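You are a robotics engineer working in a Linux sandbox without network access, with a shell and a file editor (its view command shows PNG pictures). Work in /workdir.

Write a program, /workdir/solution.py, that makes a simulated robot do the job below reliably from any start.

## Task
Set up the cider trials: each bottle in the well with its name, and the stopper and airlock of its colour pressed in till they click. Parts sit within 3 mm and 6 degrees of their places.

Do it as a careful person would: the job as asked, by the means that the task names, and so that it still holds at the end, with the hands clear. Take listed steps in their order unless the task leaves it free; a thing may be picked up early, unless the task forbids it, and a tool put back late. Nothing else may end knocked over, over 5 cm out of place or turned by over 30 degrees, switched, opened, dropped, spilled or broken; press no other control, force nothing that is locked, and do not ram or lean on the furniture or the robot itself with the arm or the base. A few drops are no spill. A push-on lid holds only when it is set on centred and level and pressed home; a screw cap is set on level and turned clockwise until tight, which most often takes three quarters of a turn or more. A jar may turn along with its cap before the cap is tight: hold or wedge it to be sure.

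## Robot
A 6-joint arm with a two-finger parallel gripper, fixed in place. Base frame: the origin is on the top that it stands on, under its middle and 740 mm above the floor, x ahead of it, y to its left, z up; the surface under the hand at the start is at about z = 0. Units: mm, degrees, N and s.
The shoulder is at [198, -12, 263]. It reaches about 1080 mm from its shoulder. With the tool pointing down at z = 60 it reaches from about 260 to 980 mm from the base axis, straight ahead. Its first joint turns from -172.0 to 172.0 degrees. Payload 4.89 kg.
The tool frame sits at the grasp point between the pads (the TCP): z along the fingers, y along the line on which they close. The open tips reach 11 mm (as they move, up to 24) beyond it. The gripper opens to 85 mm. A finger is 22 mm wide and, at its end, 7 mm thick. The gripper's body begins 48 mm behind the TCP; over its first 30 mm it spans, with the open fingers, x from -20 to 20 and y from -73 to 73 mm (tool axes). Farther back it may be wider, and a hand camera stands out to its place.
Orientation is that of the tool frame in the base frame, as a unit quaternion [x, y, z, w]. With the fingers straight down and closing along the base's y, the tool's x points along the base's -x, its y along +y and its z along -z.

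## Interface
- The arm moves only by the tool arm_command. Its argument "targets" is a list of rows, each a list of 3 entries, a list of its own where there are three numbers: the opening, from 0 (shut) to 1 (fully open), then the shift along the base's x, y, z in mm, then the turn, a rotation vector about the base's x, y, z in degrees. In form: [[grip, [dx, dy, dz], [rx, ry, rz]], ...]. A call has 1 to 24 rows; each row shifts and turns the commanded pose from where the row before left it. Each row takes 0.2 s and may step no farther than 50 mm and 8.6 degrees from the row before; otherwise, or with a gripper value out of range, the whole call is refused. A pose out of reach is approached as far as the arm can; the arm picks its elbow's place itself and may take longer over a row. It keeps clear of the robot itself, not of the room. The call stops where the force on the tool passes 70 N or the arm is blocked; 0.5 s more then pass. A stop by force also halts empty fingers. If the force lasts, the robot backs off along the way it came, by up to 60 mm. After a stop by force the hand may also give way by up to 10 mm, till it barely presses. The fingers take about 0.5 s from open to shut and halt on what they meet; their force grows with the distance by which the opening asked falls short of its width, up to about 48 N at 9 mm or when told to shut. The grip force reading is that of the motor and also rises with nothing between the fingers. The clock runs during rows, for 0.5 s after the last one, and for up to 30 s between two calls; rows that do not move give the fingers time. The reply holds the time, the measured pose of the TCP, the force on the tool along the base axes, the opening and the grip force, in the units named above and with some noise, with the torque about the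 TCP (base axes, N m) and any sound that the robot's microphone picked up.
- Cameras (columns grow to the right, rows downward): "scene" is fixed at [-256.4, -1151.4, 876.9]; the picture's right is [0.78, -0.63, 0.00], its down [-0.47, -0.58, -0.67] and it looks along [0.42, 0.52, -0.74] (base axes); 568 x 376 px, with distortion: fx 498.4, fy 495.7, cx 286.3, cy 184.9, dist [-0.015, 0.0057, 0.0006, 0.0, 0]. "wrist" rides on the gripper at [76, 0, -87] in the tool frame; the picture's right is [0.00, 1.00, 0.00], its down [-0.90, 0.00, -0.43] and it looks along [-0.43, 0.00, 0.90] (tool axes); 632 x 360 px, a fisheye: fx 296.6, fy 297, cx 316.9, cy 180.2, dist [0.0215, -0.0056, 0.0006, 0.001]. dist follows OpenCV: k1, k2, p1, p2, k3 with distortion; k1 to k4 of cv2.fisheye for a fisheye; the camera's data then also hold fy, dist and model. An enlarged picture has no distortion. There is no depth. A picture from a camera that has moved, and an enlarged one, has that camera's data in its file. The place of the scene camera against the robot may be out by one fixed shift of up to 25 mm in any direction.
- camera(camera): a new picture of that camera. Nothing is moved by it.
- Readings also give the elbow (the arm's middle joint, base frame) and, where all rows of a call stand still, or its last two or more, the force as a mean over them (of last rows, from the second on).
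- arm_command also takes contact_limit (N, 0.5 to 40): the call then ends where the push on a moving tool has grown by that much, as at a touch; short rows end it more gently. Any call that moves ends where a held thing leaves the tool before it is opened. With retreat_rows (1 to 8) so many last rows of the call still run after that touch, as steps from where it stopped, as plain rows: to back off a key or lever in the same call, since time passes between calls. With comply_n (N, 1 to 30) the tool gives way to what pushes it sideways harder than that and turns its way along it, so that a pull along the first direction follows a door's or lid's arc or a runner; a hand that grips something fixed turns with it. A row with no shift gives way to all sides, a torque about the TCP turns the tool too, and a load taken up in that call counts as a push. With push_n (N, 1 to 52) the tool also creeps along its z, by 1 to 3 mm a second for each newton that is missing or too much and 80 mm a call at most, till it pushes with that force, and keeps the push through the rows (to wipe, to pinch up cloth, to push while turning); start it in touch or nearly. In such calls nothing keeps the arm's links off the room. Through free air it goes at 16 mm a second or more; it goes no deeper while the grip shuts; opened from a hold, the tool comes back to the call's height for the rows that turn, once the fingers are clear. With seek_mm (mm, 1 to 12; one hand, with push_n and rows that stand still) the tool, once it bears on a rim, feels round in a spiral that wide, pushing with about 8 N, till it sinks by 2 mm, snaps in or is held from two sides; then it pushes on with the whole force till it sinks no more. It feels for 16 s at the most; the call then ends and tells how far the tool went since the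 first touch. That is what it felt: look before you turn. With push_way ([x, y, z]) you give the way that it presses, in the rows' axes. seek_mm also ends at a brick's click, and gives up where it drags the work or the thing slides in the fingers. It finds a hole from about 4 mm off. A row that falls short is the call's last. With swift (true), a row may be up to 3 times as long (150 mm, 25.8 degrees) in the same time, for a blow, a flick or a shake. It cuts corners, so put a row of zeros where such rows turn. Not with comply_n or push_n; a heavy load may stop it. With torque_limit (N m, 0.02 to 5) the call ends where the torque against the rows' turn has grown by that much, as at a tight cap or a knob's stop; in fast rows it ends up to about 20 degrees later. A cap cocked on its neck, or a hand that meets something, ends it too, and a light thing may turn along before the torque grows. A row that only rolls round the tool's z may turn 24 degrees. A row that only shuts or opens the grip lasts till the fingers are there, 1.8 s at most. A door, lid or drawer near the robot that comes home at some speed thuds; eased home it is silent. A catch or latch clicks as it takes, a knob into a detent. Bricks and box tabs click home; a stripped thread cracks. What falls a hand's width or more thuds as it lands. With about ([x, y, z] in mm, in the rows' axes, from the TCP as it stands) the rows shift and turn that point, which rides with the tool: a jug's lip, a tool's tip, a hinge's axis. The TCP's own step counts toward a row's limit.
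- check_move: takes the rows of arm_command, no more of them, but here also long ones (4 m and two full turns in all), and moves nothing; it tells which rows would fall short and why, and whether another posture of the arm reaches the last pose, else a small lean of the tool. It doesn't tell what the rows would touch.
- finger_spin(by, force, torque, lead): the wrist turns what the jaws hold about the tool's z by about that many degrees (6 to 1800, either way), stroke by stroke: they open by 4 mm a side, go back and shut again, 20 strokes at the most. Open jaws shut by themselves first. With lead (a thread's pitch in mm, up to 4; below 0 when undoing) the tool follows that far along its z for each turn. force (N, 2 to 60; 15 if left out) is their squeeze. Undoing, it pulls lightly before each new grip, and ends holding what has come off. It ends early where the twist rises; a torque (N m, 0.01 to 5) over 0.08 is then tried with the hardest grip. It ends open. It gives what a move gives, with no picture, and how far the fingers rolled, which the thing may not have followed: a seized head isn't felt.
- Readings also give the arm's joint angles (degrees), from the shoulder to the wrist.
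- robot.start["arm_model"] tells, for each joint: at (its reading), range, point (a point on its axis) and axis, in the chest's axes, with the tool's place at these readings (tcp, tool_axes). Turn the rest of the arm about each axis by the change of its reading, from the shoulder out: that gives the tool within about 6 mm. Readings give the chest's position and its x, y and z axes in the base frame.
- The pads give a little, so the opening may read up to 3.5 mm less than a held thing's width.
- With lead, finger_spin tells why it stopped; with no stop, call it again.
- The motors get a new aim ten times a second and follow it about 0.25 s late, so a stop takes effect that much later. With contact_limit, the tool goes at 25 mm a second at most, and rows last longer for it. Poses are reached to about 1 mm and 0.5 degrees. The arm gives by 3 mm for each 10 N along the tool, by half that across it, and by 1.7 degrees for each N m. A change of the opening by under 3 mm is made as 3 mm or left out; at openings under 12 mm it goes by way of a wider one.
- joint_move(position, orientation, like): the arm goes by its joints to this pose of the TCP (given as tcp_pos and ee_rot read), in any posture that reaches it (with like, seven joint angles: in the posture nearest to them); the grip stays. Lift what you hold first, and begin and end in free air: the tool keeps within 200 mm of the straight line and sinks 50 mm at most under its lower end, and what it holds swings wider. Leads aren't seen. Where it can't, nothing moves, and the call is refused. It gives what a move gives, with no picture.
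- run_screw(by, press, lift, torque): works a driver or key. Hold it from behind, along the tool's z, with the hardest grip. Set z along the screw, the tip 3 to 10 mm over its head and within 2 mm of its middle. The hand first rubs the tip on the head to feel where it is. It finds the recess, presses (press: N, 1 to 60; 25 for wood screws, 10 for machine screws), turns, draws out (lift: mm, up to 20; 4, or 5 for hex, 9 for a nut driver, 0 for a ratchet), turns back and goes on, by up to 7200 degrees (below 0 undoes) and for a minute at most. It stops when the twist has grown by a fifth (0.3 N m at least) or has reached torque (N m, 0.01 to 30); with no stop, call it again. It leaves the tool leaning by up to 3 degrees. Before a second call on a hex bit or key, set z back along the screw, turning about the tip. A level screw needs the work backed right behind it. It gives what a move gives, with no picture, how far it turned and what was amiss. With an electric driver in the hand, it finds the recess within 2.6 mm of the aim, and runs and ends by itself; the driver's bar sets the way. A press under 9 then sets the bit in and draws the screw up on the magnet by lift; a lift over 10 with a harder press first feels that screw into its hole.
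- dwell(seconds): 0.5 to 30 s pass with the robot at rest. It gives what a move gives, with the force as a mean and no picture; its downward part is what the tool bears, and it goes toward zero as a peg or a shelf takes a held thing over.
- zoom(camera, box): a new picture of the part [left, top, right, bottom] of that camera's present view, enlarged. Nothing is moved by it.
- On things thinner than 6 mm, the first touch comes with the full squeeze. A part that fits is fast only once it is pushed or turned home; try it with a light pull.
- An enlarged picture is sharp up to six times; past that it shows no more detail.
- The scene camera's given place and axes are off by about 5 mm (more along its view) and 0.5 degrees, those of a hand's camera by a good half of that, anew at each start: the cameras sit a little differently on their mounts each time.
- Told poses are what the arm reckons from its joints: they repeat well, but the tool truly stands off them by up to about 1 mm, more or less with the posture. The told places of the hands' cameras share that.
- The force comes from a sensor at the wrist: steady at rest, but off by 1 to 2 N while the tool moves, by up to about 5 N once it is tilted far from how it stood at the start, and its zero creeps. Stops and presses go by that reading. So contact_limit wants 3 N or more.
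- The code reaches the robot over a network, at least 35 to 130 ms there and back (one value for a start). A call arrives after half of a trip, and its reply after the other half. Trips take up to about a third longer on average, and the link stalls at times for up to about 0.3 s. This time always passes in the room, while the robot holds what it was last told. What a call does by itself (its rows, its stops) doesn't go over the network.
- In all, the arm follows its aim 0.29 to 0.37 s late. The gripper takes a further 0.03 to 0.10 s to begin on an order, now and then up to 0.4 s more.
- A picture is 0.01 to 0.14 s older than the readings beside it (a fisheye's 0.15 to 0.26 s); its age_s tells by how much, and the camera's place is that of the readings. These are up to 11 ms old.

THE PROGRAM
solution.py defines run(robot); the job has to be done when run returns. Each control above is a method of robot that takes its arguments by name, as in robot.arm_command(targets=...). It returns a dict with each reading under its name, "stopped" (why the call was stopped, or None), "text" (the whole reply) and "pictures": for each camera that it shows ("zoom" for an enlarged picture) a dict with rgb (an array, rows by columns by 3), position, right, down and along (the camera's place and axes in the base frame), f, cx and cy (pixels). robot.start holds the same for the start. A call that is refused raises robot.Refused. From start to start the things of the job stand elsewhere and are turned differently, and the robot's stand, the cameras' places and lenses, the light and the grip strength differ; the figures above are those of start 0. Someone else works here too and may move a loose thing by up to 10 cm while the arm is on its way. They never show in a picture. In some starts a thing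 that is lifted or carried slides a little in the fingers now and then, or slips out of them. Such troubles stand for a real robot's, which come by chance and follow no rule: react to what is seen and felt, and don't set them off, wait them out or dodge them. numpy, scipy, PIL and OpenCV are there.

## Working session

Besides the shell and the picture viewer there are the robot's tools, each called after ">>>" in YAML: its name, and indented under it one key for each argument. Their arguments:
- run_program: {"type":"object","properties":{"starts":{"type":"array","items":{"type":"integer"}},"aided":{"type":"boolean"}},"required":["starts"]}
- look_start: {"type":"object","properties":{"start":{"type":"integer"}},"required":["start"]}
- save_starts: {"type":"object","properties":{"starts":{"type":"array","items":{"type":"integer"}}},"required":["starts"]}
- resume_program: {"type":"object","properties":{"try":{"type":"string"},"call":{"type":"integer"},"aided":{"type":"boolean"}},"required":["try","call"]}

Start 0 reads:
clock: 0.0
tcp_pos: [147.3, -561.5, 312.5]
ee_rot: [0.0, 1.0, 0.0, 0.0]
contact_force: [0.0, 0.0, 0.0]
wrist_torque: [0.0, 0.0, 0.0]
gripper_width: 85.0
grasp_force: 0.1
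joint angles: [-94.8, 10.9, 0.0, 97.8, 108.8, 90.0, -94.8]
elbow: [60.1, -80.8, 679.9]
chest position: [0.1, -0.0, 263.1]
chest axes: [[1.0, 0.0, 0.0], [0.0, 1.0, 0.0], [0.0, 0.0, 1.0]]
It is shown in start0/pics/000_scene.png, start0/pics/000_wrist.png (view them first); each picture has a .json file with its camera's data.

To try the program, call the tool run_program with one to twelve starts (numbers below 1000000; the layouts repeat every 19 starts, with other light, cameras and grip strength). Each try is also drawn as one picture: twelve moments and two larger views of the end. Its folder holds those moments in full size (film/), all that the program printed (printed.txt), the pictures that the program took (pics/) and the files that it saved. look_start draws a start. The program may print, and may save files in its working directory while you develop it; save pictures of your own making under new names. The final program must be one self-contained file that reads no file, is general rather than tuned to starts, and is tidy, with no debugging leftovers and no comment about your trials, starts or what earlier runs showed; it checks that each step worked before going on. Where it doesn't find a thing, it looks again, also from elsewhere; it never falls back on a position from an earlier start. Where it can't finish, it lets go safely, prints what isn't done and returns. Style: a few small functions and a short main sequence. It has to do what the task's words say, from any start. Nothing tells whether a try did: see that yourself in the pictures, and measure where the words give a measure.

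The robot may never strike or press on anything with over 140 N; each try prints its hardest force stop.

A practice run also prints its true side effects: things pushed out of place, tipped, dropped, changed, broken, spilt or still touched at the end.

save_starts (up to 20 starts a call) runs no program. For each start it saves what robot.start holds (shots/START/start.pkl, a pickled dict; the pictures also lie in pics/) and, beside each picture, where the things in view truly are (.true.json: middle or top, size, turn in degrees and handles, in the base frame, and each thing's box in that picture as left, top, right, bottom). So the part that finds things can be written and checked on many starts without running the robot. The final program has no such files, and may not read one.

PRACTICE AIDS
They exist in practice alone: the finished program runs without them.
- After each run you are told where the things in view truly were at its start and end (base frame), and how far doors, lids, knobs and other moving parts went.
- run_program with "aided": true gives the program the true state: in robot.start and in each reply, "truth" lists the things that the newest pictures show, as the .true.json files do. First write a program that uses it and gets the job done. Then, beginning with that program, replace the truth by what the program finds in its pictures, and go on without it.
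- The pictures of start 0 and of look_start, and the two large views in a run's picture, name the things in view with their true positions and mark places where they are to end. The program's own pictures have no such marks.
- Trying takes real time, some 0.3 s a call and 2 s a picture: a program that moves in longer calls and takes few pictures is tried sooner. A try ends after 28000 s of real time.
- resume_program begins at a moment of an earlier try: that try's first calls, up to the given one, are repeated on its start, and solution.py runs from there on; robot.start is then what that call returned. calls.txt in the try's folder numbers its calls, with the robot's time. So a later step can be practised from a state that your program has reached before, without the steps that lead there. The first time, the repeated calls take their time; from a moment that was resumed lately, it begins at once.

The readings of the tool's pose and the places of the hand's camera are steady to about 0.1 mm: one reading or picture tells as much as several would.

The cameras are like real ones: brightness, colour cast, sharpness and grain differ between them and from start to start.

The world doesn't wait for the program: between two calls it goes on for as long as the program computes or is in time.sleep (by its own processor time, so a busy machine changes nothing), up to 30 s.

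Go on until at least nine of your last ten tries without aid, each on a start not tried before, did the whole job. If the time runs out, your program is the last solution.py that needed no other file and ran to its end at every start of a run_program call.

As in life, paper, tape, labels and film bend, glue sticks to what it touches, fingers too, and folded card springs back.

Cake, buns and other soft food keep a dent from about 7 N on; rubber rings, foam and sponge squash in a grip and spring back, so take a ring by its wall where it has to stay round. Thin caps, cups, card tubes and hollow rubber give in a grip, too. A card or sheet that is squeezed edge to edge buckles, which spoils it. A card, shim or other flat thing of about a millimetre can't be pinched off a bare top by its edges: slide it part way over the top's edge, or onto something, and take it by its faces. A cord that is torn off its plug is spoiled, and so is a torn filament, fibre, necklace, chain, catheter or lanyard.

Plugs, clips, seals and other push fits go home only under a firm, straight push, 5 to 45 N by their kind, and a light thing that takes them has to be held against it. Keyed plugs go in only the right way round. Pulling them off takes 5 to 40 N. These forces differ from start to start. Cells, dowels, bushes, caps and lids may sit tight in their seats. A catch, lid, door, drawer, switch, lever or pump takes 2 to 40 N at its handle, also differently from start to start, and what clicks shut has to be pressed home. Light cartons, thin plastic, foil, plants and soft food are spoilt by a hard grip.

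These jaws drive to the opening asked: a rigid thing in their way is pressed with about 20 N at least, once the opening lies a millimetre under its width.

```bash
cd /workdir; ls -laR . | head -50; cat start0/pics/*.json; nproc; free -g; python3 -c "import cv2, scipy, numpy; print(cv2.__version__, scipy.__version__, numpy.__version__)"; pip list 2>/dev/null
```

```text
.:
total 16
drwxr-xr-x  4 agent agent 4096 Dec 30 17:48 .
drwxr-xr-x 22 root  root  4096 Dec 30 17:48 ..
drwxr-xr-x  2 agent agent 4096 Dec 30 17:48 pics
drwxr-xr-x  3 agent agent 4096 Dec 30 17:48 start0

./pics:
total 8
drwxr-xr-x 2 agent agent 4096 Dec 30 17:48 .
drwxr-xr-x 4 agent agent 4096 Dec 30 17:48 ..

./start0:
total 12
drwxr-xr-x 3 agent agent 4096 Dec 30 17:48 .
drwxr-xr-x 4 agent agent 4096 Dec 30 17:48 ..
drwxr-xr-x 2 agent agent 4096 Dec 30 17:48 pics

./start0/pics:
total 652
drwxr-xr-x 2 agent agent   4096 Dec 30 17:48 .
drwxr-xr-x 3 agent agent   4096 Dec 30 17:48 ..
-rw-r--r-- 1 agent agent    272 Jan  1  1970 000_scene.json
-rw-r--r-- 1 agent agent 350522 Jan  1  1970 000_scene.png
-rw-r--r-- 1 agent agent    264 Jan  1  1970 000_wrist.json
-rw-r--r-- 1 agent agent 296757 Jan  1  1970 000_wrist.png
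{"position": [-256.4, -1151.4, 876.9], "right": [0.7771, -0.6293, 0.0], "down": [-0.4675, -0.5773, -0.6695], "along": [0.4213, 0.5203, -0.7428], "f": 498.4, "cx": 286.3, "cy": 184.9, "fy": 495.7, "dist": [-0.015, 0.0057, 0.0006, 0.0, 0], "model": "radial", "age_s": 0.049}{"position": [69.7, -561.3, 399.1], "right": [-0.001, 1.0, -0.0], "down": [0.9023, 0.0008, 0.4311], "along": [0.4311, 0.0004, -0.9023], "f": 296.6, "cx": 316.9, "cy": 180.2, "fy": 297.0, "dist": [0.0215, -0.0056, 0.0006, 0.001], "model": "fisheye", "age_s": 0.225}2
               total        used        free      shared  buff/cache   available
Mem:               3           0           3           0           0           3
Swap:              0           0           0
4.12.0 1.16.1 2.3.5
```

View /workdir/start0/pics/000_scene.png

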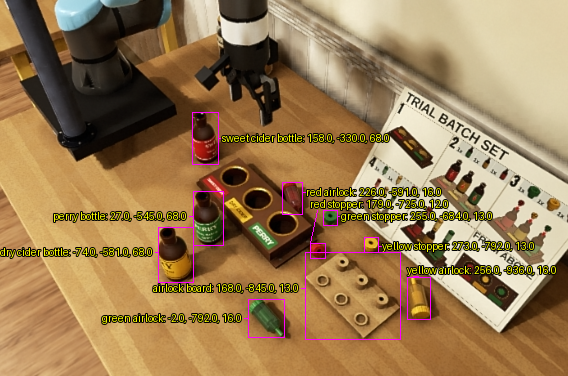

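View /workdir/start0/pics/000_wrist.png

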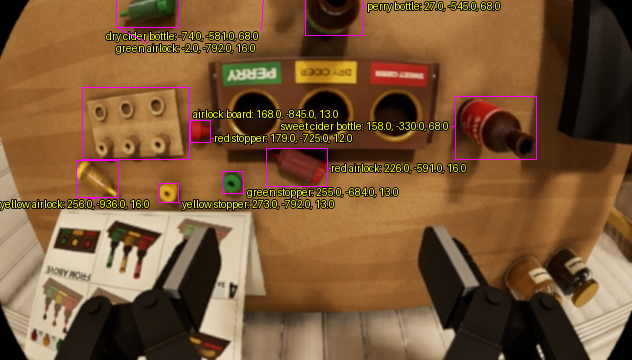

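>>> save_starts:
  starts: [0,1,2,3,4,5,6,7,8,9,10,11,12,13,14,15,16,17,18]

```text
shots/0: start.pkl, pics/000_scene.true.json, pics/000_wrist.true.json
shots/1: start.pkl, pics/000_scene.true.json, pics/000_wrist.true.json
shots/2: start.pkl, pics/000_scene.true.json, pics/000_wrist.true.json
shots/3: start.pkl, pics/000_scene.true.json, pics/000_wrist.true.json
shots/4: start.pkl, pics/000_scene.true.json, pics/000_wrist.true.json
shots/5: start.pkl, pics/000_scene.true.json, pics/000_wrist.true.json
shots/6: start.pkl, pics/000_scene.true.json, pics/000_wrist.true.json
shots/7: start.pkl, pics/000_scene.true.json, pics/000_wrist.true.json
shots/8: start.pkl, pics/000_scene.true.json, pics/000_wrist.true.json
shots/9: start.pkl, pics/000_scene.true.json, pics/000_wrist.true.json
shots/10: start.pkl, pics/000_scene.true.json, pics/000_wrist.true.json
start 11: the simulator could not run this start; take another
shots/12: start.pkl, pics/000_scene.true.json, pics/000_wrist.true.json
shots/13: start.pkl, pics/000_scene.true.json, pics/000_wrist.true.json
shots/14: start.pkl, pics/000_scene.true.json, pics/000_wrist.true.json
shots/15: start.pkl, pics/000_scene.true.json, pics/000_wrist.true.json
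shots/16: start.pkl, pics/000_scene.true.json, pics/000_wrist.true.json
shots/17: start.pkl, pics/000_scene.true.json, pics/000_wrist.true.json
shots/18: start.pkl, pics/000_scene.true.json, pics/000_wrist.true.json
```

>>> look_start:
  start: 1

```text
clock: 0.0
tcp_pos: [165.8, -604.8, 309.7]
ee_rot: [0.0, 1.0, 0.0, 0.0]
contact_force: [0.0, 0.0, 0.0]
wrist_torque: [0.0, 0.0, 0.0]
gripper_width: 85.2
grasp_force: 0.1
joint angles: [-92.7, 17.1, 0.0, 90.3, 107.4, 90.0, -92.7]
elbow: [61.0, -125.2, 669.0]
chest position: [-0.0, 0.0, 262.9]
chest axes: [[1.0, 0.0, 0.0], [0.0, 1.0, 0.0], [0.0, 0.0, 1.0]]
pictures: runs/002_start1/pics/000_scene.png, runs/002_start1/pics/000_wrist.png
```

```bash
cd /workdir; ls -R shots/0; cat shots/0/pics/000_scene.true.json; echo; cat shots/0/pics/000_wrist.true.json; echo; python3 -c "
import pickle
d=pickle.load(open('shots/0/start.pkl','rb'))
for k,v in d.items():
    if k=='pictures':
        for c,p in v.items():
            print(c,{a:(b if a!='rgb' else b.shape) for a,b in p.items()})
    else: print(k,v)
"
```

```text
shots/0:
pics
start.pkl

shots/0/pics:
000_scene.json
000_scene.png
000_scene.true.json
000_wrist.json
000_wrist.png
000_wrist.true.json
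{"time_s": 0.0, "things": [{"name": "sweet cider bottle", "centre": [158.0, -330.0, 68.0], "size": [56.0, 56.0, 135.0], "yaw": -150.0, "tilt": 0, "foot_top_z": [0.0, 135.0], "box": [192, 112, 218, 164]}, {"name": "dry cider bottle", "centre": [-74.0, -581.0, 68.0], "size": [56.0, 56.0, 135.0], "yaw": 91.0, "tilt": 0, "foot_top_z": [0.0, 135.0], "box": [158, 227, 193, 282]}, {"name": "perry bottle", "centre": [27.0, -545.0, 68.0], "size": [56.0, 56.0, 135.0], "yaw": -41.0, "tilt": 0, "foot_top_z": [0.0, 135.0], "box": [193, 191, 223, 245]}, {"name": "red stopper", "centre": [179.0, -725.0, 12.0], "size": [29.0, 28.0, 26.0], "yaw": -139.0, "tilt": 65, "foot_top_z": [-10.0, 34.0], "box": [310, 243, 325, 258]}, {"name": "red airlock", "centre": [226.0, -591.0, 16.0], "size": [34.0, 34.0, 84.0], "yaw": -116.0, "tilt": 89, "foot_top_z": [-2.0, 34.0], "box": [282, 182, 302, 214]}, {"name": "yellow stopper", "centre": [273.0, -792.0, 13.0], "size": [29.0, 28.0, 26.0], "yaw": 53.0, "tilt": 0, "foot_top_z": [0.0, 26.0], "box": [364, 237, 378, 252]}, {"name": "yellow airlock", "centre": [256.0, -936.0, 16.0], "size": [34.0, 34.0, 84.0], "yaw": 52.0, "tilt": 89, "foot_top_z": [-2.0, 34.0], "box": [407, 277, 430, 319]}, {"name": "green stopper", "centre": [255.0, -684.0, 13.0], "size": [29.0, 28.0, 26.0], "yaw": -54.0, "tilt": 0, "foot_top_z": [0.0, 26.0], "box": [323, 210, 337, 225]}, {"name": "green airlock", "centre": [-2.0, -792.0, 16.0], "size": [34.0, 34.0, 84.0], "yaw": -89.0, "tilt": 89, "foot_top_z": [-2.0, 34.0], "box": [248, 299, 284, 337]}, {"name": "airlock board", "centre": [168.0, -845.0, 13.0], "size": [170.0, 100.0, 26.0], "yaw": -90.0, "tilt": 0, "foot_top_z": [0.0, 26.0], "box": [305, 252, 400, 339]}]}
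{"time_s": 0.0, "things": [{"name": "sweet cider bottle", "centre": [158.0, -330.0, 68.0], "size": [56.0, 56.0, 135.0], "yaw": -150.0, "tilt": 0, "foot_top_z": [0.0, 135.0], "box": [455, 96, 536, 159]}, {"name": "dry cider bottle", "centre": [-74.0, -581.0, 68.0], "size": [56.0, 56.0, 135.0], "yaw": 91.0, "tilt": 0, "foot_top_z": [0.0, 135.0], "box": [265, -121, 327, -39]}, {"name": "perry bottle", "centre": [27.0, -545.0, 68.0], "size": [56.0, 56.0, 135.0], "yaw": -41.0, "tilt": 0, "foot_top_z": [0.0, 135.0], "box": [305, -22, 363, 35]}, {"name": "red stopper", "centre": [179.0, -725.0, 12.0], "size": [29.0, 28.0, 26.0], "yaw": -139.0, "tilt": 65, "foot_top_z": [-10.0, 34.0], "box": [190, 120, 210, 142]}, {"name": "red airlock", "centre": [226.0, -591.0, 16.0], "size": [34.0, 34.0, 84.0], "yaw": -116.0, "tilt": 89, "foot_top_z": [-2.0, 34.0], "box": [266, 148, 327, 186]}, {"name": "yellow stopper", "centre": [273.0, -792.0, 13.0], "size": [29.0, 28.0, 26.0], "yaw": 53.0, "tilt": 0, "foot_top_z": [0.0, 26.0], "box": [159, 183, 178, 202]}, {"name": "yellow airlock", "centre": [256.0, -936.0, 16.0], "size": [34.0, 34.0, 84.0], "yaw": 52.0, "tilt": 89, "foot_top_z": [-2.0, 34.0], "box": [76, 160, 118, 197]}, {"name": "green stopper", "centre": [255.0, -684.0, 13.0], "size": [29.0, 28.0, 26.0], "yaw": -54.0, "tilt": 0, "foot_top_z": [0.0, 26.0], "box": [222, 171, 243, 193]}, {"name": "green airlock", "centre": [-2.0, -792.0, 16.0], "size": [34.0, 34.0, 84.0], "yaw": -89.0, "tilt": 89, "foot_top_z": [-2.0, 34.0], "box": [116, -12, 179, 27]}, {"name": "airlock board", "centre": [168.0, -845.0, 13.0], "size": [170.0, 100.0, 26.0], "yaw": -90.0, "tilt": 0, "foot_top_z": [0.0, 26.0], "box": [82, 87, 189, 159]}]}
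stopped None
text clock: 0.0
tcp_pos: [147.3, -561.5, 312.5]
ee_rot: [0.0, 1.0, 0.0, 0.0]
contact_force: [0.0, 0.0, 0.0]
wrist_torque: [0.0, 0.0, 0.0]
gripper_width: 85.0
grasp_force: 0.1
joint angles: [-94.8, 10.9, 0.0, 97.8, 108.8, 90.0, -94.8]
elbow: [60.1, -80.8, 679.9]
chest position: [0.1, -0.0, 263.1]
chest axes: [[1.0, 0.0, 0.0], [0.0, 1.0, 0.0], [0.0, 0.0, 1.0]]
clock 0.0
tcp_pos [147.3, -561.5, 312.5]
ee_rot [0.0, 1.0, 0.0, 0.0]
contact_force [0.0, 0.0, 0.0]
wrist_torque [0.0, 0.0, 0.0]
gripper_width 85.0
grasp_force 0.1
joint angles [-94.8, 10.9, 0.0, 97.8, 108.8, 90.0, -94.8]
elbow [60.1, -80.8, 679.9]
chest position [0.1, -0.0, 263.1]
chest axes [[1.0, 0.0, 0.0], [0.0, 1.0, 0.0], [0.0, 0.0, 1.0]]
scene {'position': array([ -256.4, -1151.4,   876.9]), 'right': array([ 0.7771, -0.6293,  0.    ]), 'down': array([-0.4675, -0.5773, -0.6695]), 'along': array([ 0.4213,  0.5203, -0.7428]), 'f': 498.4, 'cx': 286.3, 'cy': 184.9, 'fy': 495.7, 'dist': array([-0.015 ,  0.0057,  0.0006,  0.    ,  0.    ]), 'model': 'radial', 'age_s': 0.049, 'rgb': (376, 568, 3)}
wrist {'position': array([  69.7, -561.3,  399.1]), 'right': array([-0.001,  1.   , -0.   ]), 'down': array([9.023e-01, 8.000e-04, 4.311e-01]), 'along': array([ 4.311e-01,  4.000e-04, -9.023e-01]), 'f': 296.6, 'cx': 316.9, 'cy': 180.2, 'fy': 297.0, 'dist': array([ 0.0215, -0.0056,  0.0006,  0.001 ]), 'model': 'fisheye', 'age_s': 0.225, 'rgb': (360, 632, 3)}
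arm_model {'at': [-94.81, 10.94, 0.0, 97.8, 108.75, 90.0, -94.8], 'range': [[-170.0, 170.0], [-95.0, 112.0], [0.0, 0.0], [2.0, 164.0], [-66.0, 273.0], [-170.0, 170.0], [-175.0, 175.0]], 'point': [[60.0, 0.0, 0.0], [197.5, -11.6, 0.0], [197.5, -11.6, 0.0], [60.2, -81.0, 417.3], [29.1, -450.9, 291.3], [155.6, -461.5, 291.3], [147.2, -561.2, 191.3]], 'axis': [[0.0, 0.0, 1.0], [0.9965, -0.0839, 0.0], [0.0, 0.0, 0.0], [0.9965, -0.0839, 0.0], [-0.9965, 0.0839, 0.0], [0.0839, 0.9965, -0.0001], [0.0, -0.0001, -1.0]], 'slides': [False, False, False, False, False, False, False], 'tcp': [147.2, -561.2, 49.3], 'tool_axes': [[-1.0, 0.0002, 0.0], [0.0002, 1.0, -0.0001], [0.0, -0.0001, -1.0]]}
```

View /workdir/runs/002_start1/pics/000_scene.png

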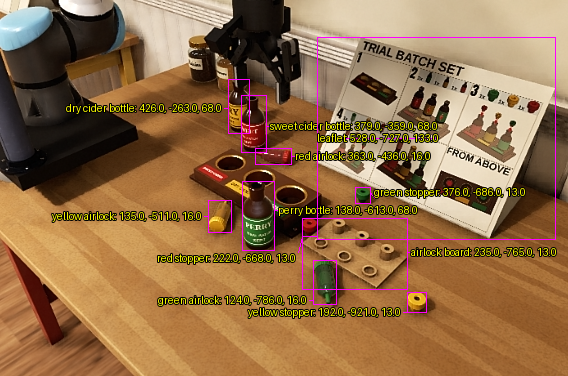

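View /workdir/runs/002_start1/pics/000_wrist.png

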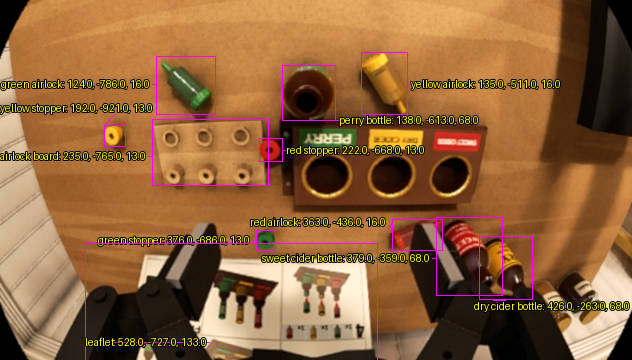

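```bash
cd /workdir; mkdir -p dev; cat > dev/mont.py <<'E'
import cv2, numpy as np, json, pickle, glob
S=[s for s in range(19) if s!=11]
for cam in ['scene','wrist']:
    for k in range(3):
        ims=[]
        for s in S[k*6:k*6+6]:
            im=cv2.imread(f'shots/{s}/pics/000_{cam}.png'); cv2.putText(im,str(s),(5,25),0,1,(255,255,0),2); ims.append(im)
        cv2.imwrite(f'dev/m_{cam}{k}.png',np.vstack([np.hstack(ims[i:i+2]) for i in (0,2,4)]))
for s in S:
    d=pickle.load(open(f'shots/{s}/start.pkl','rb'))
    print('---',s,d['tcp_pos'],d['joint angles'],d['pictures']['scene']['position'])
    T={}
    for cam in ['scene','wrist']:
        for t in json.load(open(f'shots/{s}/pics/000_{cam}.true.json'))['things']: T[t['name']]=t
    for n,t in T.items(): print('  ',n,t.get('centre'),t.get('size'),t.get('yaw'),t.get('tilt'), {k:v for k,v in t.items() if k not in('name','centre','size','yaw','tilt','box','foot_top_z')} or '')
E
python3 dev/mont.py
```

```text
--- 0 [147.3, -561.5, 312.5] [-94.8, 10.9, 0.0, 97.8, 108.8, 90.0, -94.8] [ -256.4 -1151.4   876.9]
   sweet cider bottle [158.0, -330.0, 68.0] [56.0, 56.0, 135.0] -150.0 0 
   dry cider bottle [-74.0, -581.0, 68.0] [56.0, 56.0, 135.0] 91.0 0 
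   perry bottle [27.0, -545.0, 68.0] [56.0, 56.0, 135.0] -41.0 0 
   red stopper [179.0, -725.0, 12.0] [29.0, 28.0, 26.0] -139.0 65 
   red airlock [226.0, -591.0, 16.0] [34.0, 34.0, 84.0] -116.0 89 
   yellow stopper [273.0, -792.0, 13.0] [29.0, 28.0, 26.0] 53.0 0 
   yellow airlock [256.0, -936.0, 16.0] [34.0, 34.0, 84.0] 52.0 89 
   green stopper [255.0, -684.0, 13.0] [29.0, 28.0, 26.0] -54.0 0 
   green airlock [-2.0, -792.0, 16.0] [34.0, 34.0, 84.0] -89.0 89 
   airlock board [168.0, -845.0, 13.0] [170.0, 100.0, 26.0] -90.0 0 
--- 1 [165.8, -604.8, 309.7] [-92.7, 17.1, 0.0, 90.3, 107.4, 90.0, -92.7] [ -366.2 -1128.    641.9]
   sweet cider bottle [379.0, -359.0, 68.0] [56.0, 56.0, 135.0] 102.0 0 
   dry cider bottle [426.0, -263.0, 68.0] [56.0, 56.0, 135.0] 77.0 0 
   perry bottle [138.0, -613.0, 68.0] [56.0, 56.0, 135.0] 138.0 0 
   red stopper [222.0, -668.0, 13.0] [29.0, 28.0, 26.0] -153.0 0 
   red airlock [363.0, -436.0, 16.0] [34.0, 34.0, 84.0] 116.0 89 
   yellow stopper [192.0, -921.0, 13.0] [29.0, 28.0, 26.0] 152.0 0 
   yellow airlock [135.0, -511.0, 16.0] [34.0, 34.0, 84.0] 34.0 89 
   green stopper [376.0, -686.0, 13.0] [29.0, 28.0, 26.0] 79.0 0 
   green airlock [124.0, -786.0, 16.0] [34.0, 34.0, 84.0] -135.0 89 
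   airlock board [235.0, -765.0, 13.0] [170.0, 100.0, 26.0] -90.0 0 
   leaflet [528.0, -727.0, 133.0] [420.0, 193.0, 265.0] -88.0 0 
--- 2 [324.1, -465.0, 355.5] [-74.9, 4.8, 0.0, 98.3, 103.1, 90.0, -74.9] [  -98.7 -1159.8   790.7]
   sweet cider bottle [342.0, -202.0, 68.0] [56.0, 56.0, 135.0] -107.0 0 
   dry cider bottle [347.0, -393.0, 68.0] [56.0, 56.0, 135.0] 9.0 0 
   perry bottle [107.0, -399.0, 68.0] [56.0, 56.0, 135.0] -124.0 0 
   red stopper [368.0, -471.0, 13.0] [29.0, 28.0, 26.0] -19.0 0 
   red airlock [81.0, -557.0, 16.0] [34.0, 34.0, 84.0] -126.0 89 
   yellow stopper [111.0, -473.0, 13.0] [29.0, 28.0, 26.0] -33.0 0 
   yellow airlock [205.0, -494.0, 50.0] [34.0, 34.0, 84.0] 160.0 0 
   green stopper [46.0, -703.0, 13.0] [29.0, 28.0, 26.0] -42.0 0 
   green airlock [295.0, -682.0, 16.0] [34.0, 34.0, 84.0] -147.0 89 
   leaflet [472.0, -752.0, 133.0] [420.0, 193.0, 265.0] -91.0 0 
   airlock board [185.0, -665.0, 13.0] [170.0, 100.0, 26.0] -90.0 0 
--- 3 [196.1, -551.1, 336.6] [-89.8, 9.9, 0.0, 95.4, 105.3, 89.9, -89.8] [  657.5 -1028.2   816. ]
   sweet cider bottle [549.0, -216.0, 68.0] [56.0, 56.0, 135.0] -22.0 0 
   dry cider bottle [403.0, -34.0, 68.0] [56.0, 56.0, 135.0] -163.0 0 
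   perry bottle [390.0, -427.0, 68.0] [56.0, 56.0, 135.0] 18.0 0 
   red stopper [735.0, -324.0, 13.0] [29.0, 28.0, 26.0] -29.0 0 
   red airlock [662.0, -613.0, 16.0] [34.0, 34.0, 84.0] -144.0 89 
   yellow stopper [629.0, -247.0, 13.0] [29.0, 28.0, 26.0] -77.0 0 
   yellow airlock [566.0, -570.0, 16.0] [34.0, 34.0, 84.0] 108.0 89 
   green stopper [574.0, -473.0, 12.0] [29.0, 28.0, 26.0] -28.0 65 
   green airlock [790.0, -576.0, 16.0] [34.0, 34.0, 84.0] -104.0 89 
--- 4 [-239.5, -738.1, 438.1] [-121.8, 48.1, 0.0, 22.0, 70.1, 90.0, -121.7] [ -205.4 -1248.8   783.1]
   sweet cider bottle [318.0, -265.0, 68.0] [56.0, 56.0, 135.0] 5.0 0 
   dry cider bottle [211.0, -149.0, 68.0] [56.0, 56.0, 135.0] -170.0 0 
   perry bottle [208.0, -317.0, 68.0] [56.0, 56.0, 135.0] 137.0 0 
   red stopper [316.0, -531.0, 13.0] [29.0, 28.0, 26.0] -48.0 0 
   red airlock [355.0, -853.0, 16.0] [34.0, 34.0, 84.0] -52.0 89 
   yellow stopper [97.0, -868.0, 13.0] [29.0, 28.0, 26.0] -159.0 0 
   yellow airlock [385.0, -537.0, 16.0] [34.0, 34.0, 84.0] 89.0 89 
   green stopper [112.0, -514.0, 13.0] [29.0, 28.0, 26.0] 80.0 0 
   green airlock [243.0, -896.0, 18.0] [34.0, 34.0, 84.0] -153.0 83 
--- 5 [429.8, -246.9, 291.5] [-51.3, -5.0, 0.0, 117.9, 112.9, 90.0, -51.3] [ -580.4 -1201.9   784. ]
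   sweet cider bottle [144.0, -478.0, 68.0] [56.0, 56.0, 135.0] -57.0 0 
   dry cider bottle [188.0, -366.0, 68.0] [56.0, 56.0, 135.0] 24.0 0 
   perry bottle [470.0, -361.0, 68.0] [56.0, 56.0, 135.0] -92.0 0 
   red stopper [180.0, -554.0, 13.0] [29.0, 28.0, 26.0] -107.0 0 
   red airlock [169.0, -824.0, 16.0] [34.0, 34.0, 84.0] -110.0 89 
   yellow stopper [412.0, -694.0, 13.0] [29.0, 28.0, 26.0] -8.0 0 
   yellow airlock [245.0, -766.0, 16.0] [34.0, 34.0, 84.0] -180.0 89 
   green stopper [298.0, -616.0, 13.0] [29.0, 28.0, 26.0] 121.0 0 
   green airlock [373.0, -841.0, 16.0] [34.0, 34.0, 84.0] -170.0 89 
   demerara jar [635.0, -10.0, 63.0] [86.0, 86.0, 125.0] -96.0 0 
--- 6 [-114.0, -767.3, 269.0] [-112.6, 42.8, 0.0, 56.6, 99.4, 90.0, -112.6] [ -123.6 -1167.4   870. ]
   sweet cider bottle [152.0, -386.0, 68.0] [56.0, 56.0, 135.0] 174.0 0 
   dry cider bottle [-36.0, -534.0, 68.0] [56.0, 56.0, 135.0] -167.0 0 
   perry bottle [450.0, -418.0, 68.0] [56.0, 56.0, 135.0] -134.0 0 
   red stopper [256.0, -823.0, 13.0] [29.0, 28.0, 26.0] -1.0 0 
   red airlock [58.0, -912.0, 16.0] [34.0, 34.0, 84.0] -39.0 89 
   yellow stopper [339.0, -710.0, 13.0] [29.0, 28.0, 26.0] -122.0 0 
   yellow airlock [105.0, -758.0, 16.0] [34.0, 34.0, 84.0] -85.0 89 
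   green stopper [264.0, -913.0, 13.0] [29.0, 28.0, 26.0] 154.0 0 
   green airlock [311.0, -815.0, 16.0] [34.0, 34.0, 84.0] -121.0 89 
   airlock board [176.0, -863.0, 13.0] [170.0, 100.0, 26.0] -88.0 0 
--- 7 [303.1, -453.9, 289.5] [-76.9, 5.0, 0.0, 108.2, 113.2, 90.1, -76.9] [ -418.8 -1233.9   618.3]
   sweet cider bottle [277.0, -516.0, 68.0] [56.0, 56.0, 135.0] 85.0 0 
   dry cider bottle [9.0, -574.0, 68.0] [56.0, 56.0, 135.0] -154.0 0 
   perry bottle [315.0, -379.0, 68.0] [56.0, 56.0, 135.0] 109.0 0 
   red stopper [267.0, -584.0, 13.0] [29.0, 28.0, 26.0] 21.0 0 
   red airlock [228.0, -714.0, 16.0] [34.0, 34.0, 84.0] -163.0 89 
   yellow stopper [59.0, -676.0, 13.0] [29.0, 28.0, 26.0] 17.0 0 
   yellow airlock [46.0, -764.0, 16.0] [34.0, 34.0, 84.0] -117.0 89 
   green stopper [239.0, -918.0, 13.0] [29.0, 28.0, 26.0] -145.0 0 
   green airlock [-3.0, -710.0, 16.0] [34.0, 34.0, 84.0] 53.0 89 
--- 8 [184.9, -605.9, 283.8] [-90.9, 18.9, 0.0, 92.0, 110.9, 90.0, -90.9] [ -222.1 -1208.5   745.9]
   sweet cider bottle [377.0, -248.0, 68.0] [56.0, 56.0, 135.0] 1.0 0 
   dry cider bottle [80.0, -472.0, 68.0] [56.0, 56.0, 135.0] -14.0 0 
   perry bottle [201.0, -470.0, 68.0] [56.0, 56.0, 135.0] -147.0 0 
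   red stopper [390.0, -790.0, 13.0] [29.0, 28.0, 26.0] 91.0 0 
   red airlock [415.0, -590.0, 16.0] [34.0, 34.0, 84.0] 141.0 89 
   yellow stopper [410.0, -933.0, 13.0] [29.0, 28.0, 26.0] 10.0 0 
   yellow airlock [150.0, -624.0, 16.0] [34.0, 34.0, 84.0] 47.0 89 
   green stopper [402.0, -514.0, 13.0] [29.0, 28.0, 26.0] -8.0 0 
   green airlock [353.0, -968.0, 16.0] [34.0, 34.0, 84.0] 0.0 89 
   airlock board [285.0, -815.0, 13.0] [170.0, 100.0, 26.0] -90.0 0 
--- 9 [-206.8, -748.1, 228.4] [-119.3, 45.2, 0.0, 58.4, 103.7, 90.0, -119.3] [  -21.7 -1282.2   868.8]
   sweet cider bottle [181.0, -317.0, 68.0] [56.0, 56.0, 135.0] -174.0 0 
   dry cider bottle [91.0, -386.0, 68.0] [56.0, 56.0, 135.0] 9.0 0 
   perry bottle [324.0, -431.0, 68.0] [56.0, 56.0, 135.0] -138.0 0 
   red stopper [-75.0, -598.0, 13.0] [29.0, 28.0, 26.0] -20.0 0 
   red airlock [179.0, -1011.0, 16.0] [34.0, 34.0, 84.0] -63.0 89 
   yellow stopper [245.0, -676.0, 13.0] [29.0, 28.0, 26.0] -39.0 0 
   yellow airlock [189.0, -892.0, 16.0] [34.0, 34.0, 84.0] -84.0 89 
   green stopper [24.0, -593.0, 13.0] [29.0, 28.0, 26.0] -88.0 0 
   green airlock [125.0, -814.0, 21.0] [34.0, 34.0, 84.0] 81.0 95 
   airlock board [66.0, -869.0, 13.0] [170.0, 100.0, 26.0] -89.0 0 
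--- 10 [413.1, -261.5, 303.8] [-54.3, -6.4, 0.0, 117.3, 110.8, 90.0, -54.4] [ -150.5 -1140.8   672.5]
   sweet cider bottle [274.0, -178.0, 68.0] [56.0, 56.0, 135.0] -110.0 0 
   dry cider bottle [74.0, -342.0, 68.0] [56.0, 56.0, 135.0] -136.0 0 
   perry bottle [329.0, -281.0, 68.0] [56.0, 56.0, 135.0] -156.0 0 
   red stopper [291.0, -516.0, 13.0] [29.0, 28.0, 26.0] -155.0 0 
   red airlock [278.0, -429.0, 16.0] [34.0, 34.0, 84.0] 102.0 89 
   yellow stopper [-19.0, -554.0, 13.0] [29.0, 28.0, 26.0] -12.0 0 
   yellow airlock [186.0, -558.0, 24.0] [34.0, 34.0, 84.0] -71.0 96 
   green stopper [16.0, -421.0, 13.0] [29.0, 28.0, 26.0] 32.0 0 
   green airlock [34.0, -641.0, 16.0] [34.0, 34.0, 84.0] -109.0 89 
   demerara jar [535.0, 40.0, 63.0] [86.0, 86.0, 125.0] -96.0 0 
--- 12 [-95.9, -769.7, 331.0] [-111.3, 41.6, 0.0, 49.5, 91.1, 90.0, -111.3] [-443.8 -320.7  734.3]
   sweet cider bottle [299.0, -458.0, 68.0] [56.0, 56.0, 135.0] 158.0 0 
   dry cider bottle [-36.0, -442.0, 68.0] [56.0, 56.0, 135.0] 148.0 0 
   perry bottle [18.0, -554.0, 68.0] [56.0, 56.0, 135.0] 174.0 0 
   red stopper [101.0, -969.0, 13.0] [29.0, 28.0, 26.0] -39.0 0 
   red airlock [310.0, -577.0, 16.0] [34.0, 34.0, 84.0] 166.0 89 
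   yellow stopper [146.0, -894.0, 19.0] [29.0, 28.0, 26.0] -26.0 0 
   yellow airlock [71.0, -766.0, 16.0] [34.0, 34.0, 84.0] -124.0 89 
   green stopper [48.0, -867.0, 13.0] [29.0, 28.0, 26.0] -130.0 0 
   green airlock [47.0, -661.0, 16.0] [34.0, 34.0, 84.0] 80.0 89 
   airlock board [142.0, -821.0, 13.0] [170.0, 100.0, 26.0] -89.0 0 
--- 13 [127.3, -537.8, 268.1] [-97.2, 9.8, 0.0, 106.1, 116.0, 90.0, -97.1] [  -10.3 -1044.6   867.4]
   sweet cider bottle [411.0, -382.0, 68.0] [56.0, 56.0, 135.0] -106.0 0 
   dry cider bottle [124.0, -301.0, 68.0] [56.0, 56.0, 135.0] -25.0 0 
   perry bottle [408.0, -474.0, 68.0] [56.0, 56.0, 135.0] -100.0 0 
   red stopper [305.0, -676.0, 13.0] [29.0, 28.0, 26.0] -52.0 0 
   red airlock [391.0, -567.0, 16.0] [34.0, 34.0, 84.0] 142.0 89 
   yellow stopper [61.0, -745.0, 13.0] [29.0, 28.0, 26.0] 83.0 0 
   yellow airlock [117.0, -407.0, 16.0] [34.0, 34.0, 84.0] -162.0 89 
   green stopper [261.0, -646.0, 17.0] [29.0, 28.0, 26.0] 110.0 158 
   green airlock [80.0, -655.0, 16.0] [34.0, 34.0, 84.0] -34.0 89 
   airlock board [205.0, -731.0, 13.0] [170.0, 100.0, 26.0] -99.0 0 
--- 14 [607.8, -69.8, 280.5] [-21.4, 10.5, 0.0, 103.3, 113.7, 89.9, -21.6] [-171.4 -279.3  681.4]
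   sweet cider bottle [300.0, -179.0, 68.0] [56.0, 56.0, 135.0] 140.0 0 
   dry cider bottle [438.0, -85.0, 68.0] [56.0, 56.0, 135.0] -99.0 0 
   perry bottle [365.0, -38.0, 68.0] [56.0, 56.0, 135.0] -40.0 0 
   red stopper [610.0, -675.0, 13.0] [29.0, 28.0, 26.0] 113.0 0 
   red airlock [720.0, -438.0, 16.0] [34.0, 34.0, 84.0] -80.0 89 
   yellow stopper [672.0, -403.0, 13.0] [29.0, 28.0, 26.0] -39.0 0 
   yellow airlock [768.0, -478.0, 16.0] [34.0, 34.0, 84.0] 38.0 89 
   green stopper [708.0, -631.0, 13.0] [29.0, 28.0, 26.0] -99.0 0 
   green airlock [577.0, -219.0, 16.0] [34.0, 34.0, 84.0] -129.0 89 
   leaflet [854.0, -321.0, 133.0] [420.0, 193.0, 265.0] -47.0 0 
   demerara jar [385.0, 230.0, 63.0] [86.0, 86.0, 125.0] -51.0 0 
--- 15 [125.2, -547.2, 337.5] [-97.2, 7.7, 0.0, 97.8, 105.5, 90.1, -97.2] [ -84.8 -958.7  847.1]
   sweet cider bottle [392.0, -257.0, 68.0] [56.0, 56.0, 135.0] -27.0 0 
   dry cider bottle [169.0, -386.0, 68.0] [56.0, 56.0, 135.0] -112.0 0 
   perry bottle [200.0, -242.0, 68.0] [56.0, 56.0, 135.0] 119.0 0 
   red stopper [475.0, -389.0, 13.0] [29.0, 28.0, 26.0] 179.0 0 
   red airlock [240.0, -711.0, 48.0] [34.0, 34.0, 84.0] 104.0 0 
   yellow stopper [187.0, -545.0, 13.0] [29.0, 28.0, 26.0] 102.0 0 
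   yellow airlock [185.0, -487.0, 16.0] [34.0, 34.0, 84.0] 145.0 89 
   green stopper [359.0, -651.0, 13.0] [29.0, 28.0, 26.0] -147.0 0 
   green airlock [128.0, -659.0, 16.0] [34.0, 34.0, 84.0] 71.0 89 
   airlock board [239.0, -734.0, 13.0] [170.0, 100.0, 26.0] -73.0 0 
--- 16 [203.1, -590.3, 283.0] [-89.1, 17.5, 0.0, 93.9, 111.3, 90.0, -89.1] [  500.4 -1168.4  1224.1]
   sweet cider bottle [384.0, 35.0, 68.0] [56.0, 56.0, 135.0] -123.0 0 
   dry cider bottle [193.0, -234.0, 68.0] [56.0, 56.0, 135.0] 5.0 0 
   perry bottle [343.0, -380.0, 68.0] [56.0, 56.0, 135.0] 2.0 0 
   red stopper [544.0, -164.0, 13.0] [29.0, 28.0, 26.0] 137.0 0 
   red airlock [738.0, -445.0, 16.0] [34.0, 34.0, 84.0] -130.0 89 
   yellow stopper [534.0, -104.0, 13.0] [29.0, 28.0, 26.0] 21.0 0 
   yellow airlock [683.0, -370.0, 16.0] [34.0, 34.0, 84.0] 34.0 89 
   green stopper [601.0, -349.0, 12.0] [29.0, 28.0, 26.0] 2.0 65 
   green airlock [618.0, -538.0, 16.0] [34.0, 34.0, 84.0] -42.0 89 
--- 17 [529.2, -224.9, 350.3] [-40.5, 3.0, 0.0, 101.1, 104.1, 90.0, -40.5] [ 589.2 -923.7  940.1]
   sweet cider bottle [544.0, -65.0, 68.0] [56.0, 56.0, 135.0] 85.0 0 
   dry cider bottle [378.0, 106.0, 68.0] [56.0, 56.0, 135.0] -156.0 0 
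   perry bottle [286.0, -183.0, 68.0] [56.0, 56.0, 135.0] 169.0 0 
   red stopper [805.0, -381.0, 13.0] [29.0, 28.0, 26.0] -148.0 0 
   red airlock [687.0, -187.0, 16.0] [34.0, 34.0, 84.0] 107.0 89 
   yellow stopper [542.0, -410.0, 13.0] [29.0, 28.0, 26.0] 42.0 0 
   yellow airlock [739.0, -625.0, 16.0] [34.0, 34.0, 84.0] 56.0 89 
   green stopper [837.0, -581.0, 13.0] [29.0, 28.0, 26.0] -77.0 0 
   green airlock [620.0, -190.0, 16.0] [34.0, 34.0, 84.0] -113.0 89 
--- 18 [621.9, -1.2, 286.3] [-13.9, 11.4, 0.0, 101.4, 112.8, 90.0, -13.9] [-124.5   19.8  713.3]
   sweet cider bottle [221.0, -250.0, 68.0] [56.0, 56.0, 135.0] 49.0 0 
   dry cider bottle [443.0, -59.0, 68.0] [56.0, 56.0, 135.0] -179.0 0 
   perry bottle [390.0, 30.0, 68.0] [56.0, 56.0, 135.0] 135.0 0 
   red stopper [342.0, -317.0, 13.0] [29.0, 28.0, 26.0] 85.0 0 
   red airlock [637.0, -387.0, 16.0] [34.0, 34.0, 84.0] -73.0 89 
   yellow stopper [755.0, -388.0, 13.0] [29.0, 28.0, 26.0] -26.0 0 
   yellow airlock [422.0, -210.0, 37.0] [34.0, 34.0, 84.0] -122.0 51 
   green stopper [585.0, -216.0, 13.0] [29.0, 28.0, 26.0] 156.0 0 
   green airlock [594.0, -391.0, 16.0] [34.0, 34.0, 84.0] -6.0 89 
   leaflet [853.0, -249.0, 133.0] [420.0, 193.0, 265.0] -49.0 0 
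```

View /workdir/dev/m_scene0.png

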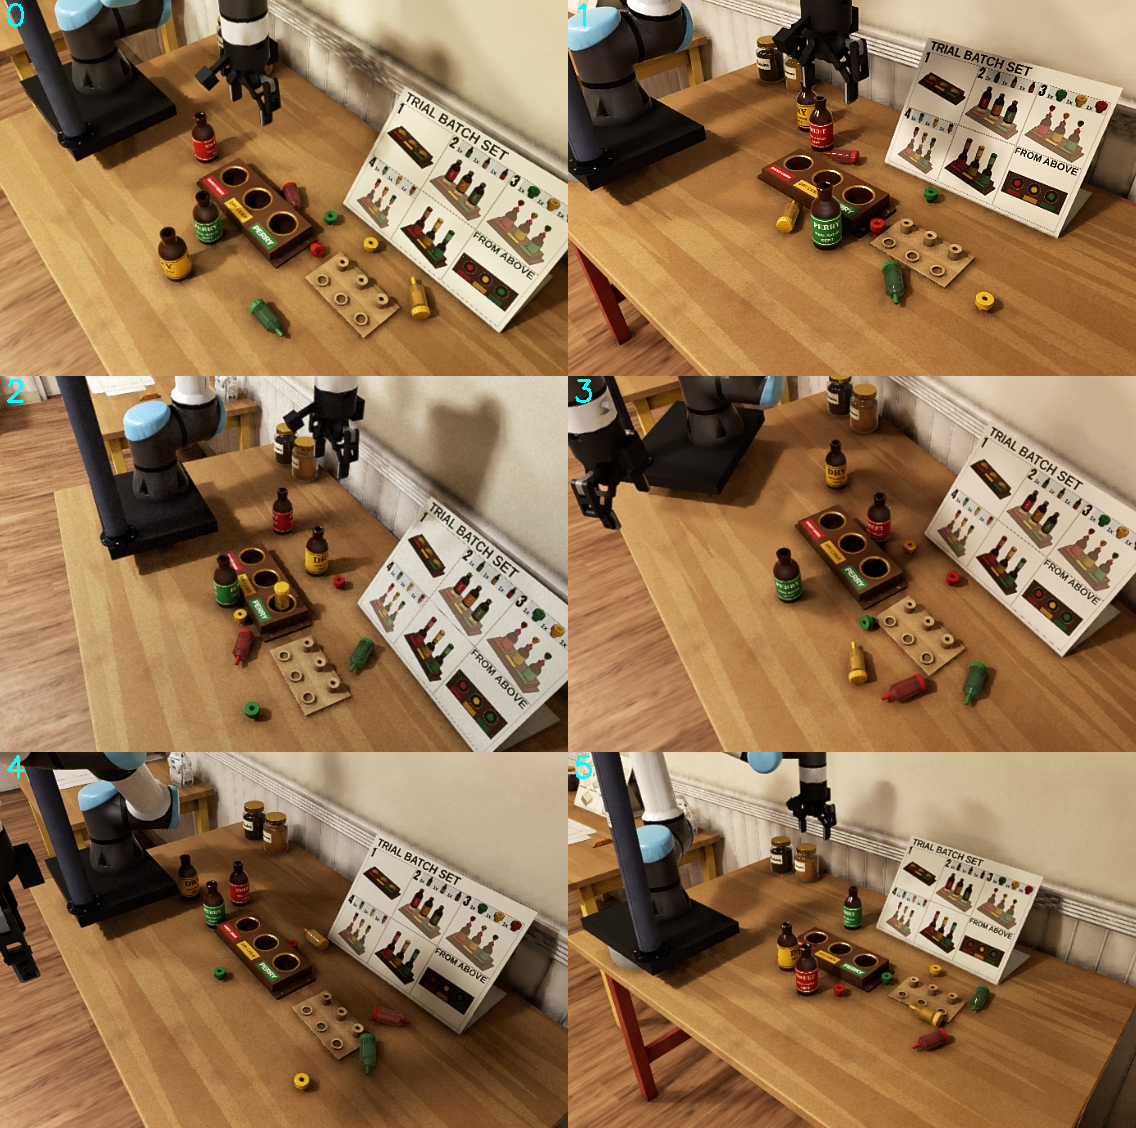

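View /workdir/dev/m_scene1.png

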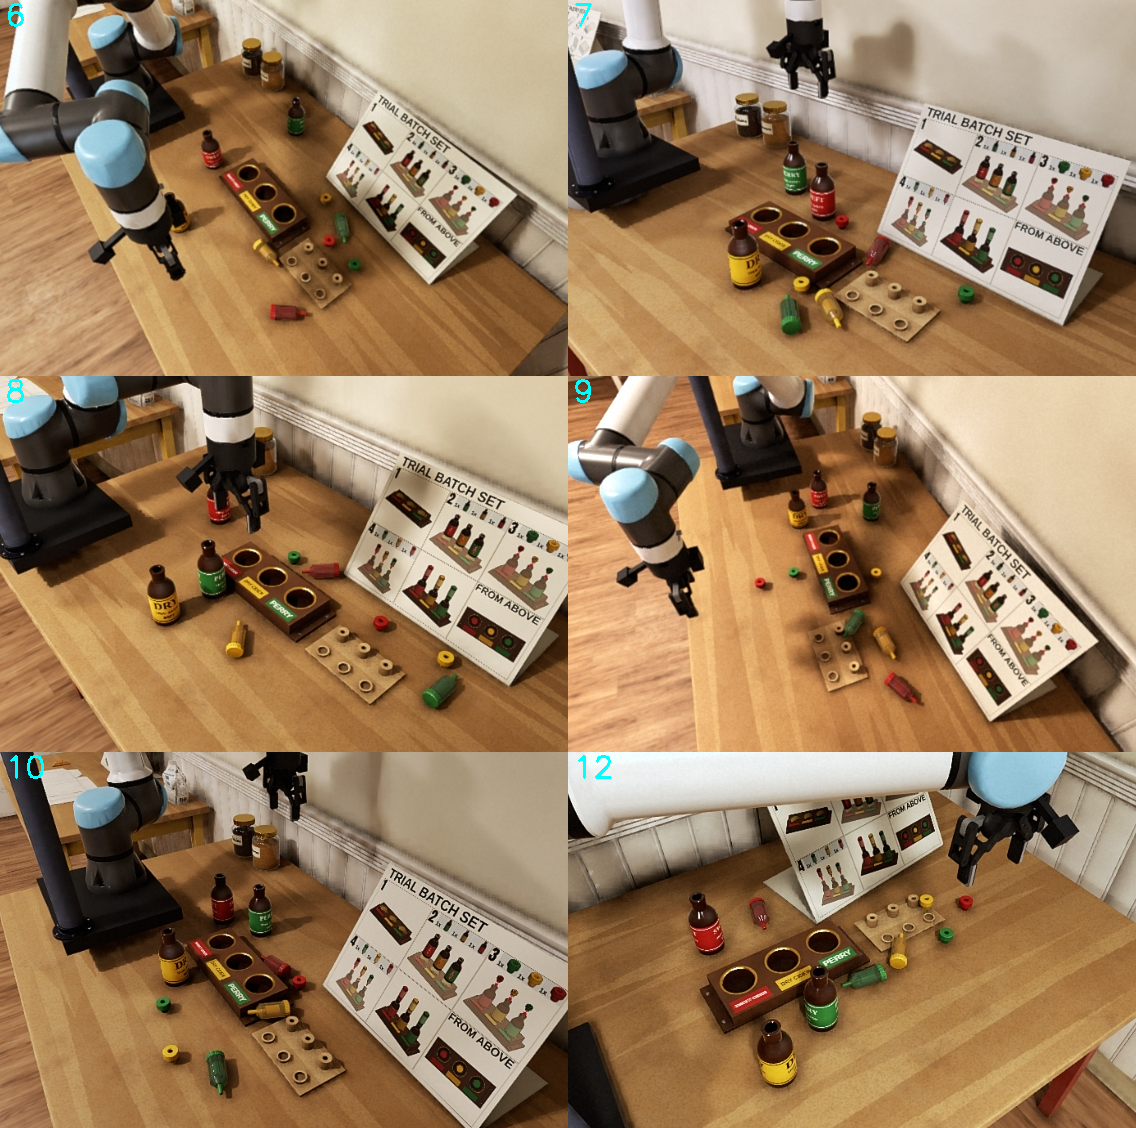

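View /workdir/dev/m_scene2.png

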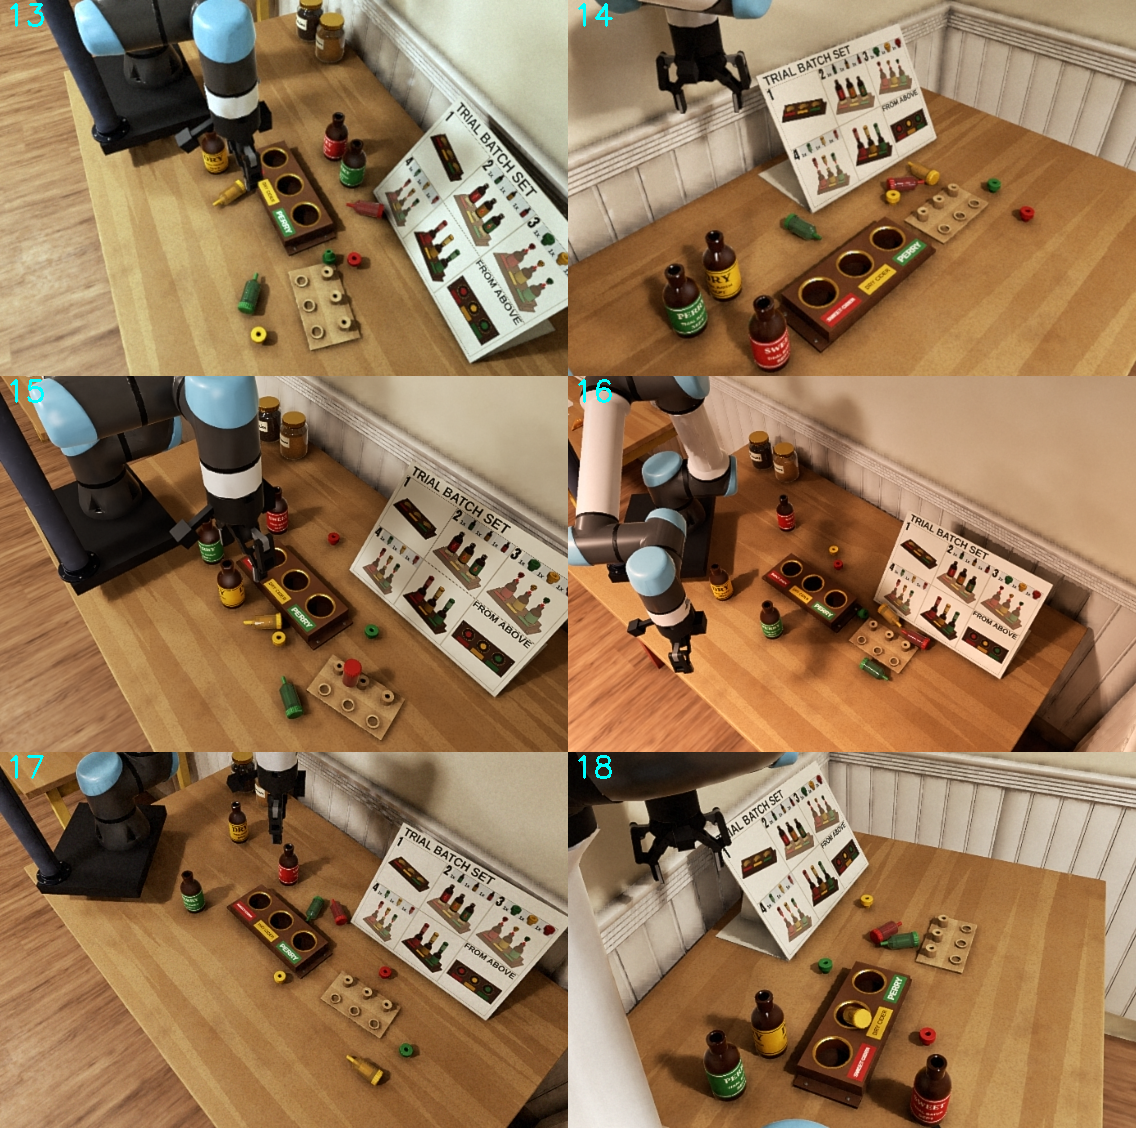

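```bash
cd /workdir; cat > solution.py <<'E'
import numpy as np, cv2
from scipy.spatial.transform import Rotation as Rot
def save(r,name):
    for k,p in r['pictures'].items():
        cv2.imwrite(f'{name}_{k}.png',p['rgb'][:,:,::-1])
def run(robot):
    print(robot.start['truth'])
    r=robot.zoom(camera='scene',box=[320,30,560,240]); save(r,'leaf')
    print({k:v for k,v in r.items() if k!='pictures'})
    print({k:{a:b for a,b in p.items() if a!='rgb'} for k,p in r['pictures'].items()})
    r=robot.zoom(camera='scene',box=[340,60,450,135]); save(r,'leaf1')
    r=robot.zoom(camera='scene',box=[430,60,555,160]); save(r,'leaf2')
    r=robot.zoom(camera='scene',box=[320,105,440,200]); save(r,'leaf3')
    r=robot.zoom(camera='scene',box=[295,205,435,315]); save(r,'board')
    r=robot.zoom(camera='scene',box=[185,140,325,255]); save(r,'rack')
    r=robot.zoom(camera='wrist',box=[100,50,290,190]); save(r,'wb')
    print({k:{a:(b if a!='rgb' else b.shape) for a,b in p.items()} for k,p in r['pictures'].items()})
    r=robot.zoom(camera='wrist',box=[280,50,500,210]); save(r,'wr')
    r=robot.arm_command(targets=[[1,[0,0,10],[0,0,0]]])
    print({k:v for k,v in r.items() if k!='pictures'}, r['pictures'].keys())
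    r=robot.check_move(targets=[[1,[0,-600,0],[0,0,0]]])
    print({k:v for k,v in r.items() if k!='pictures'}, r.get('pictures',{}).keys())
    r=robot.camera(camera='wrist')
    print({k:v for k,v in r.items() if k!='pictures'}, r['pictures'].keys())
    print([a for a in dir(robot) if not a.startswith('_')])
E
```

```text
(no output)
```

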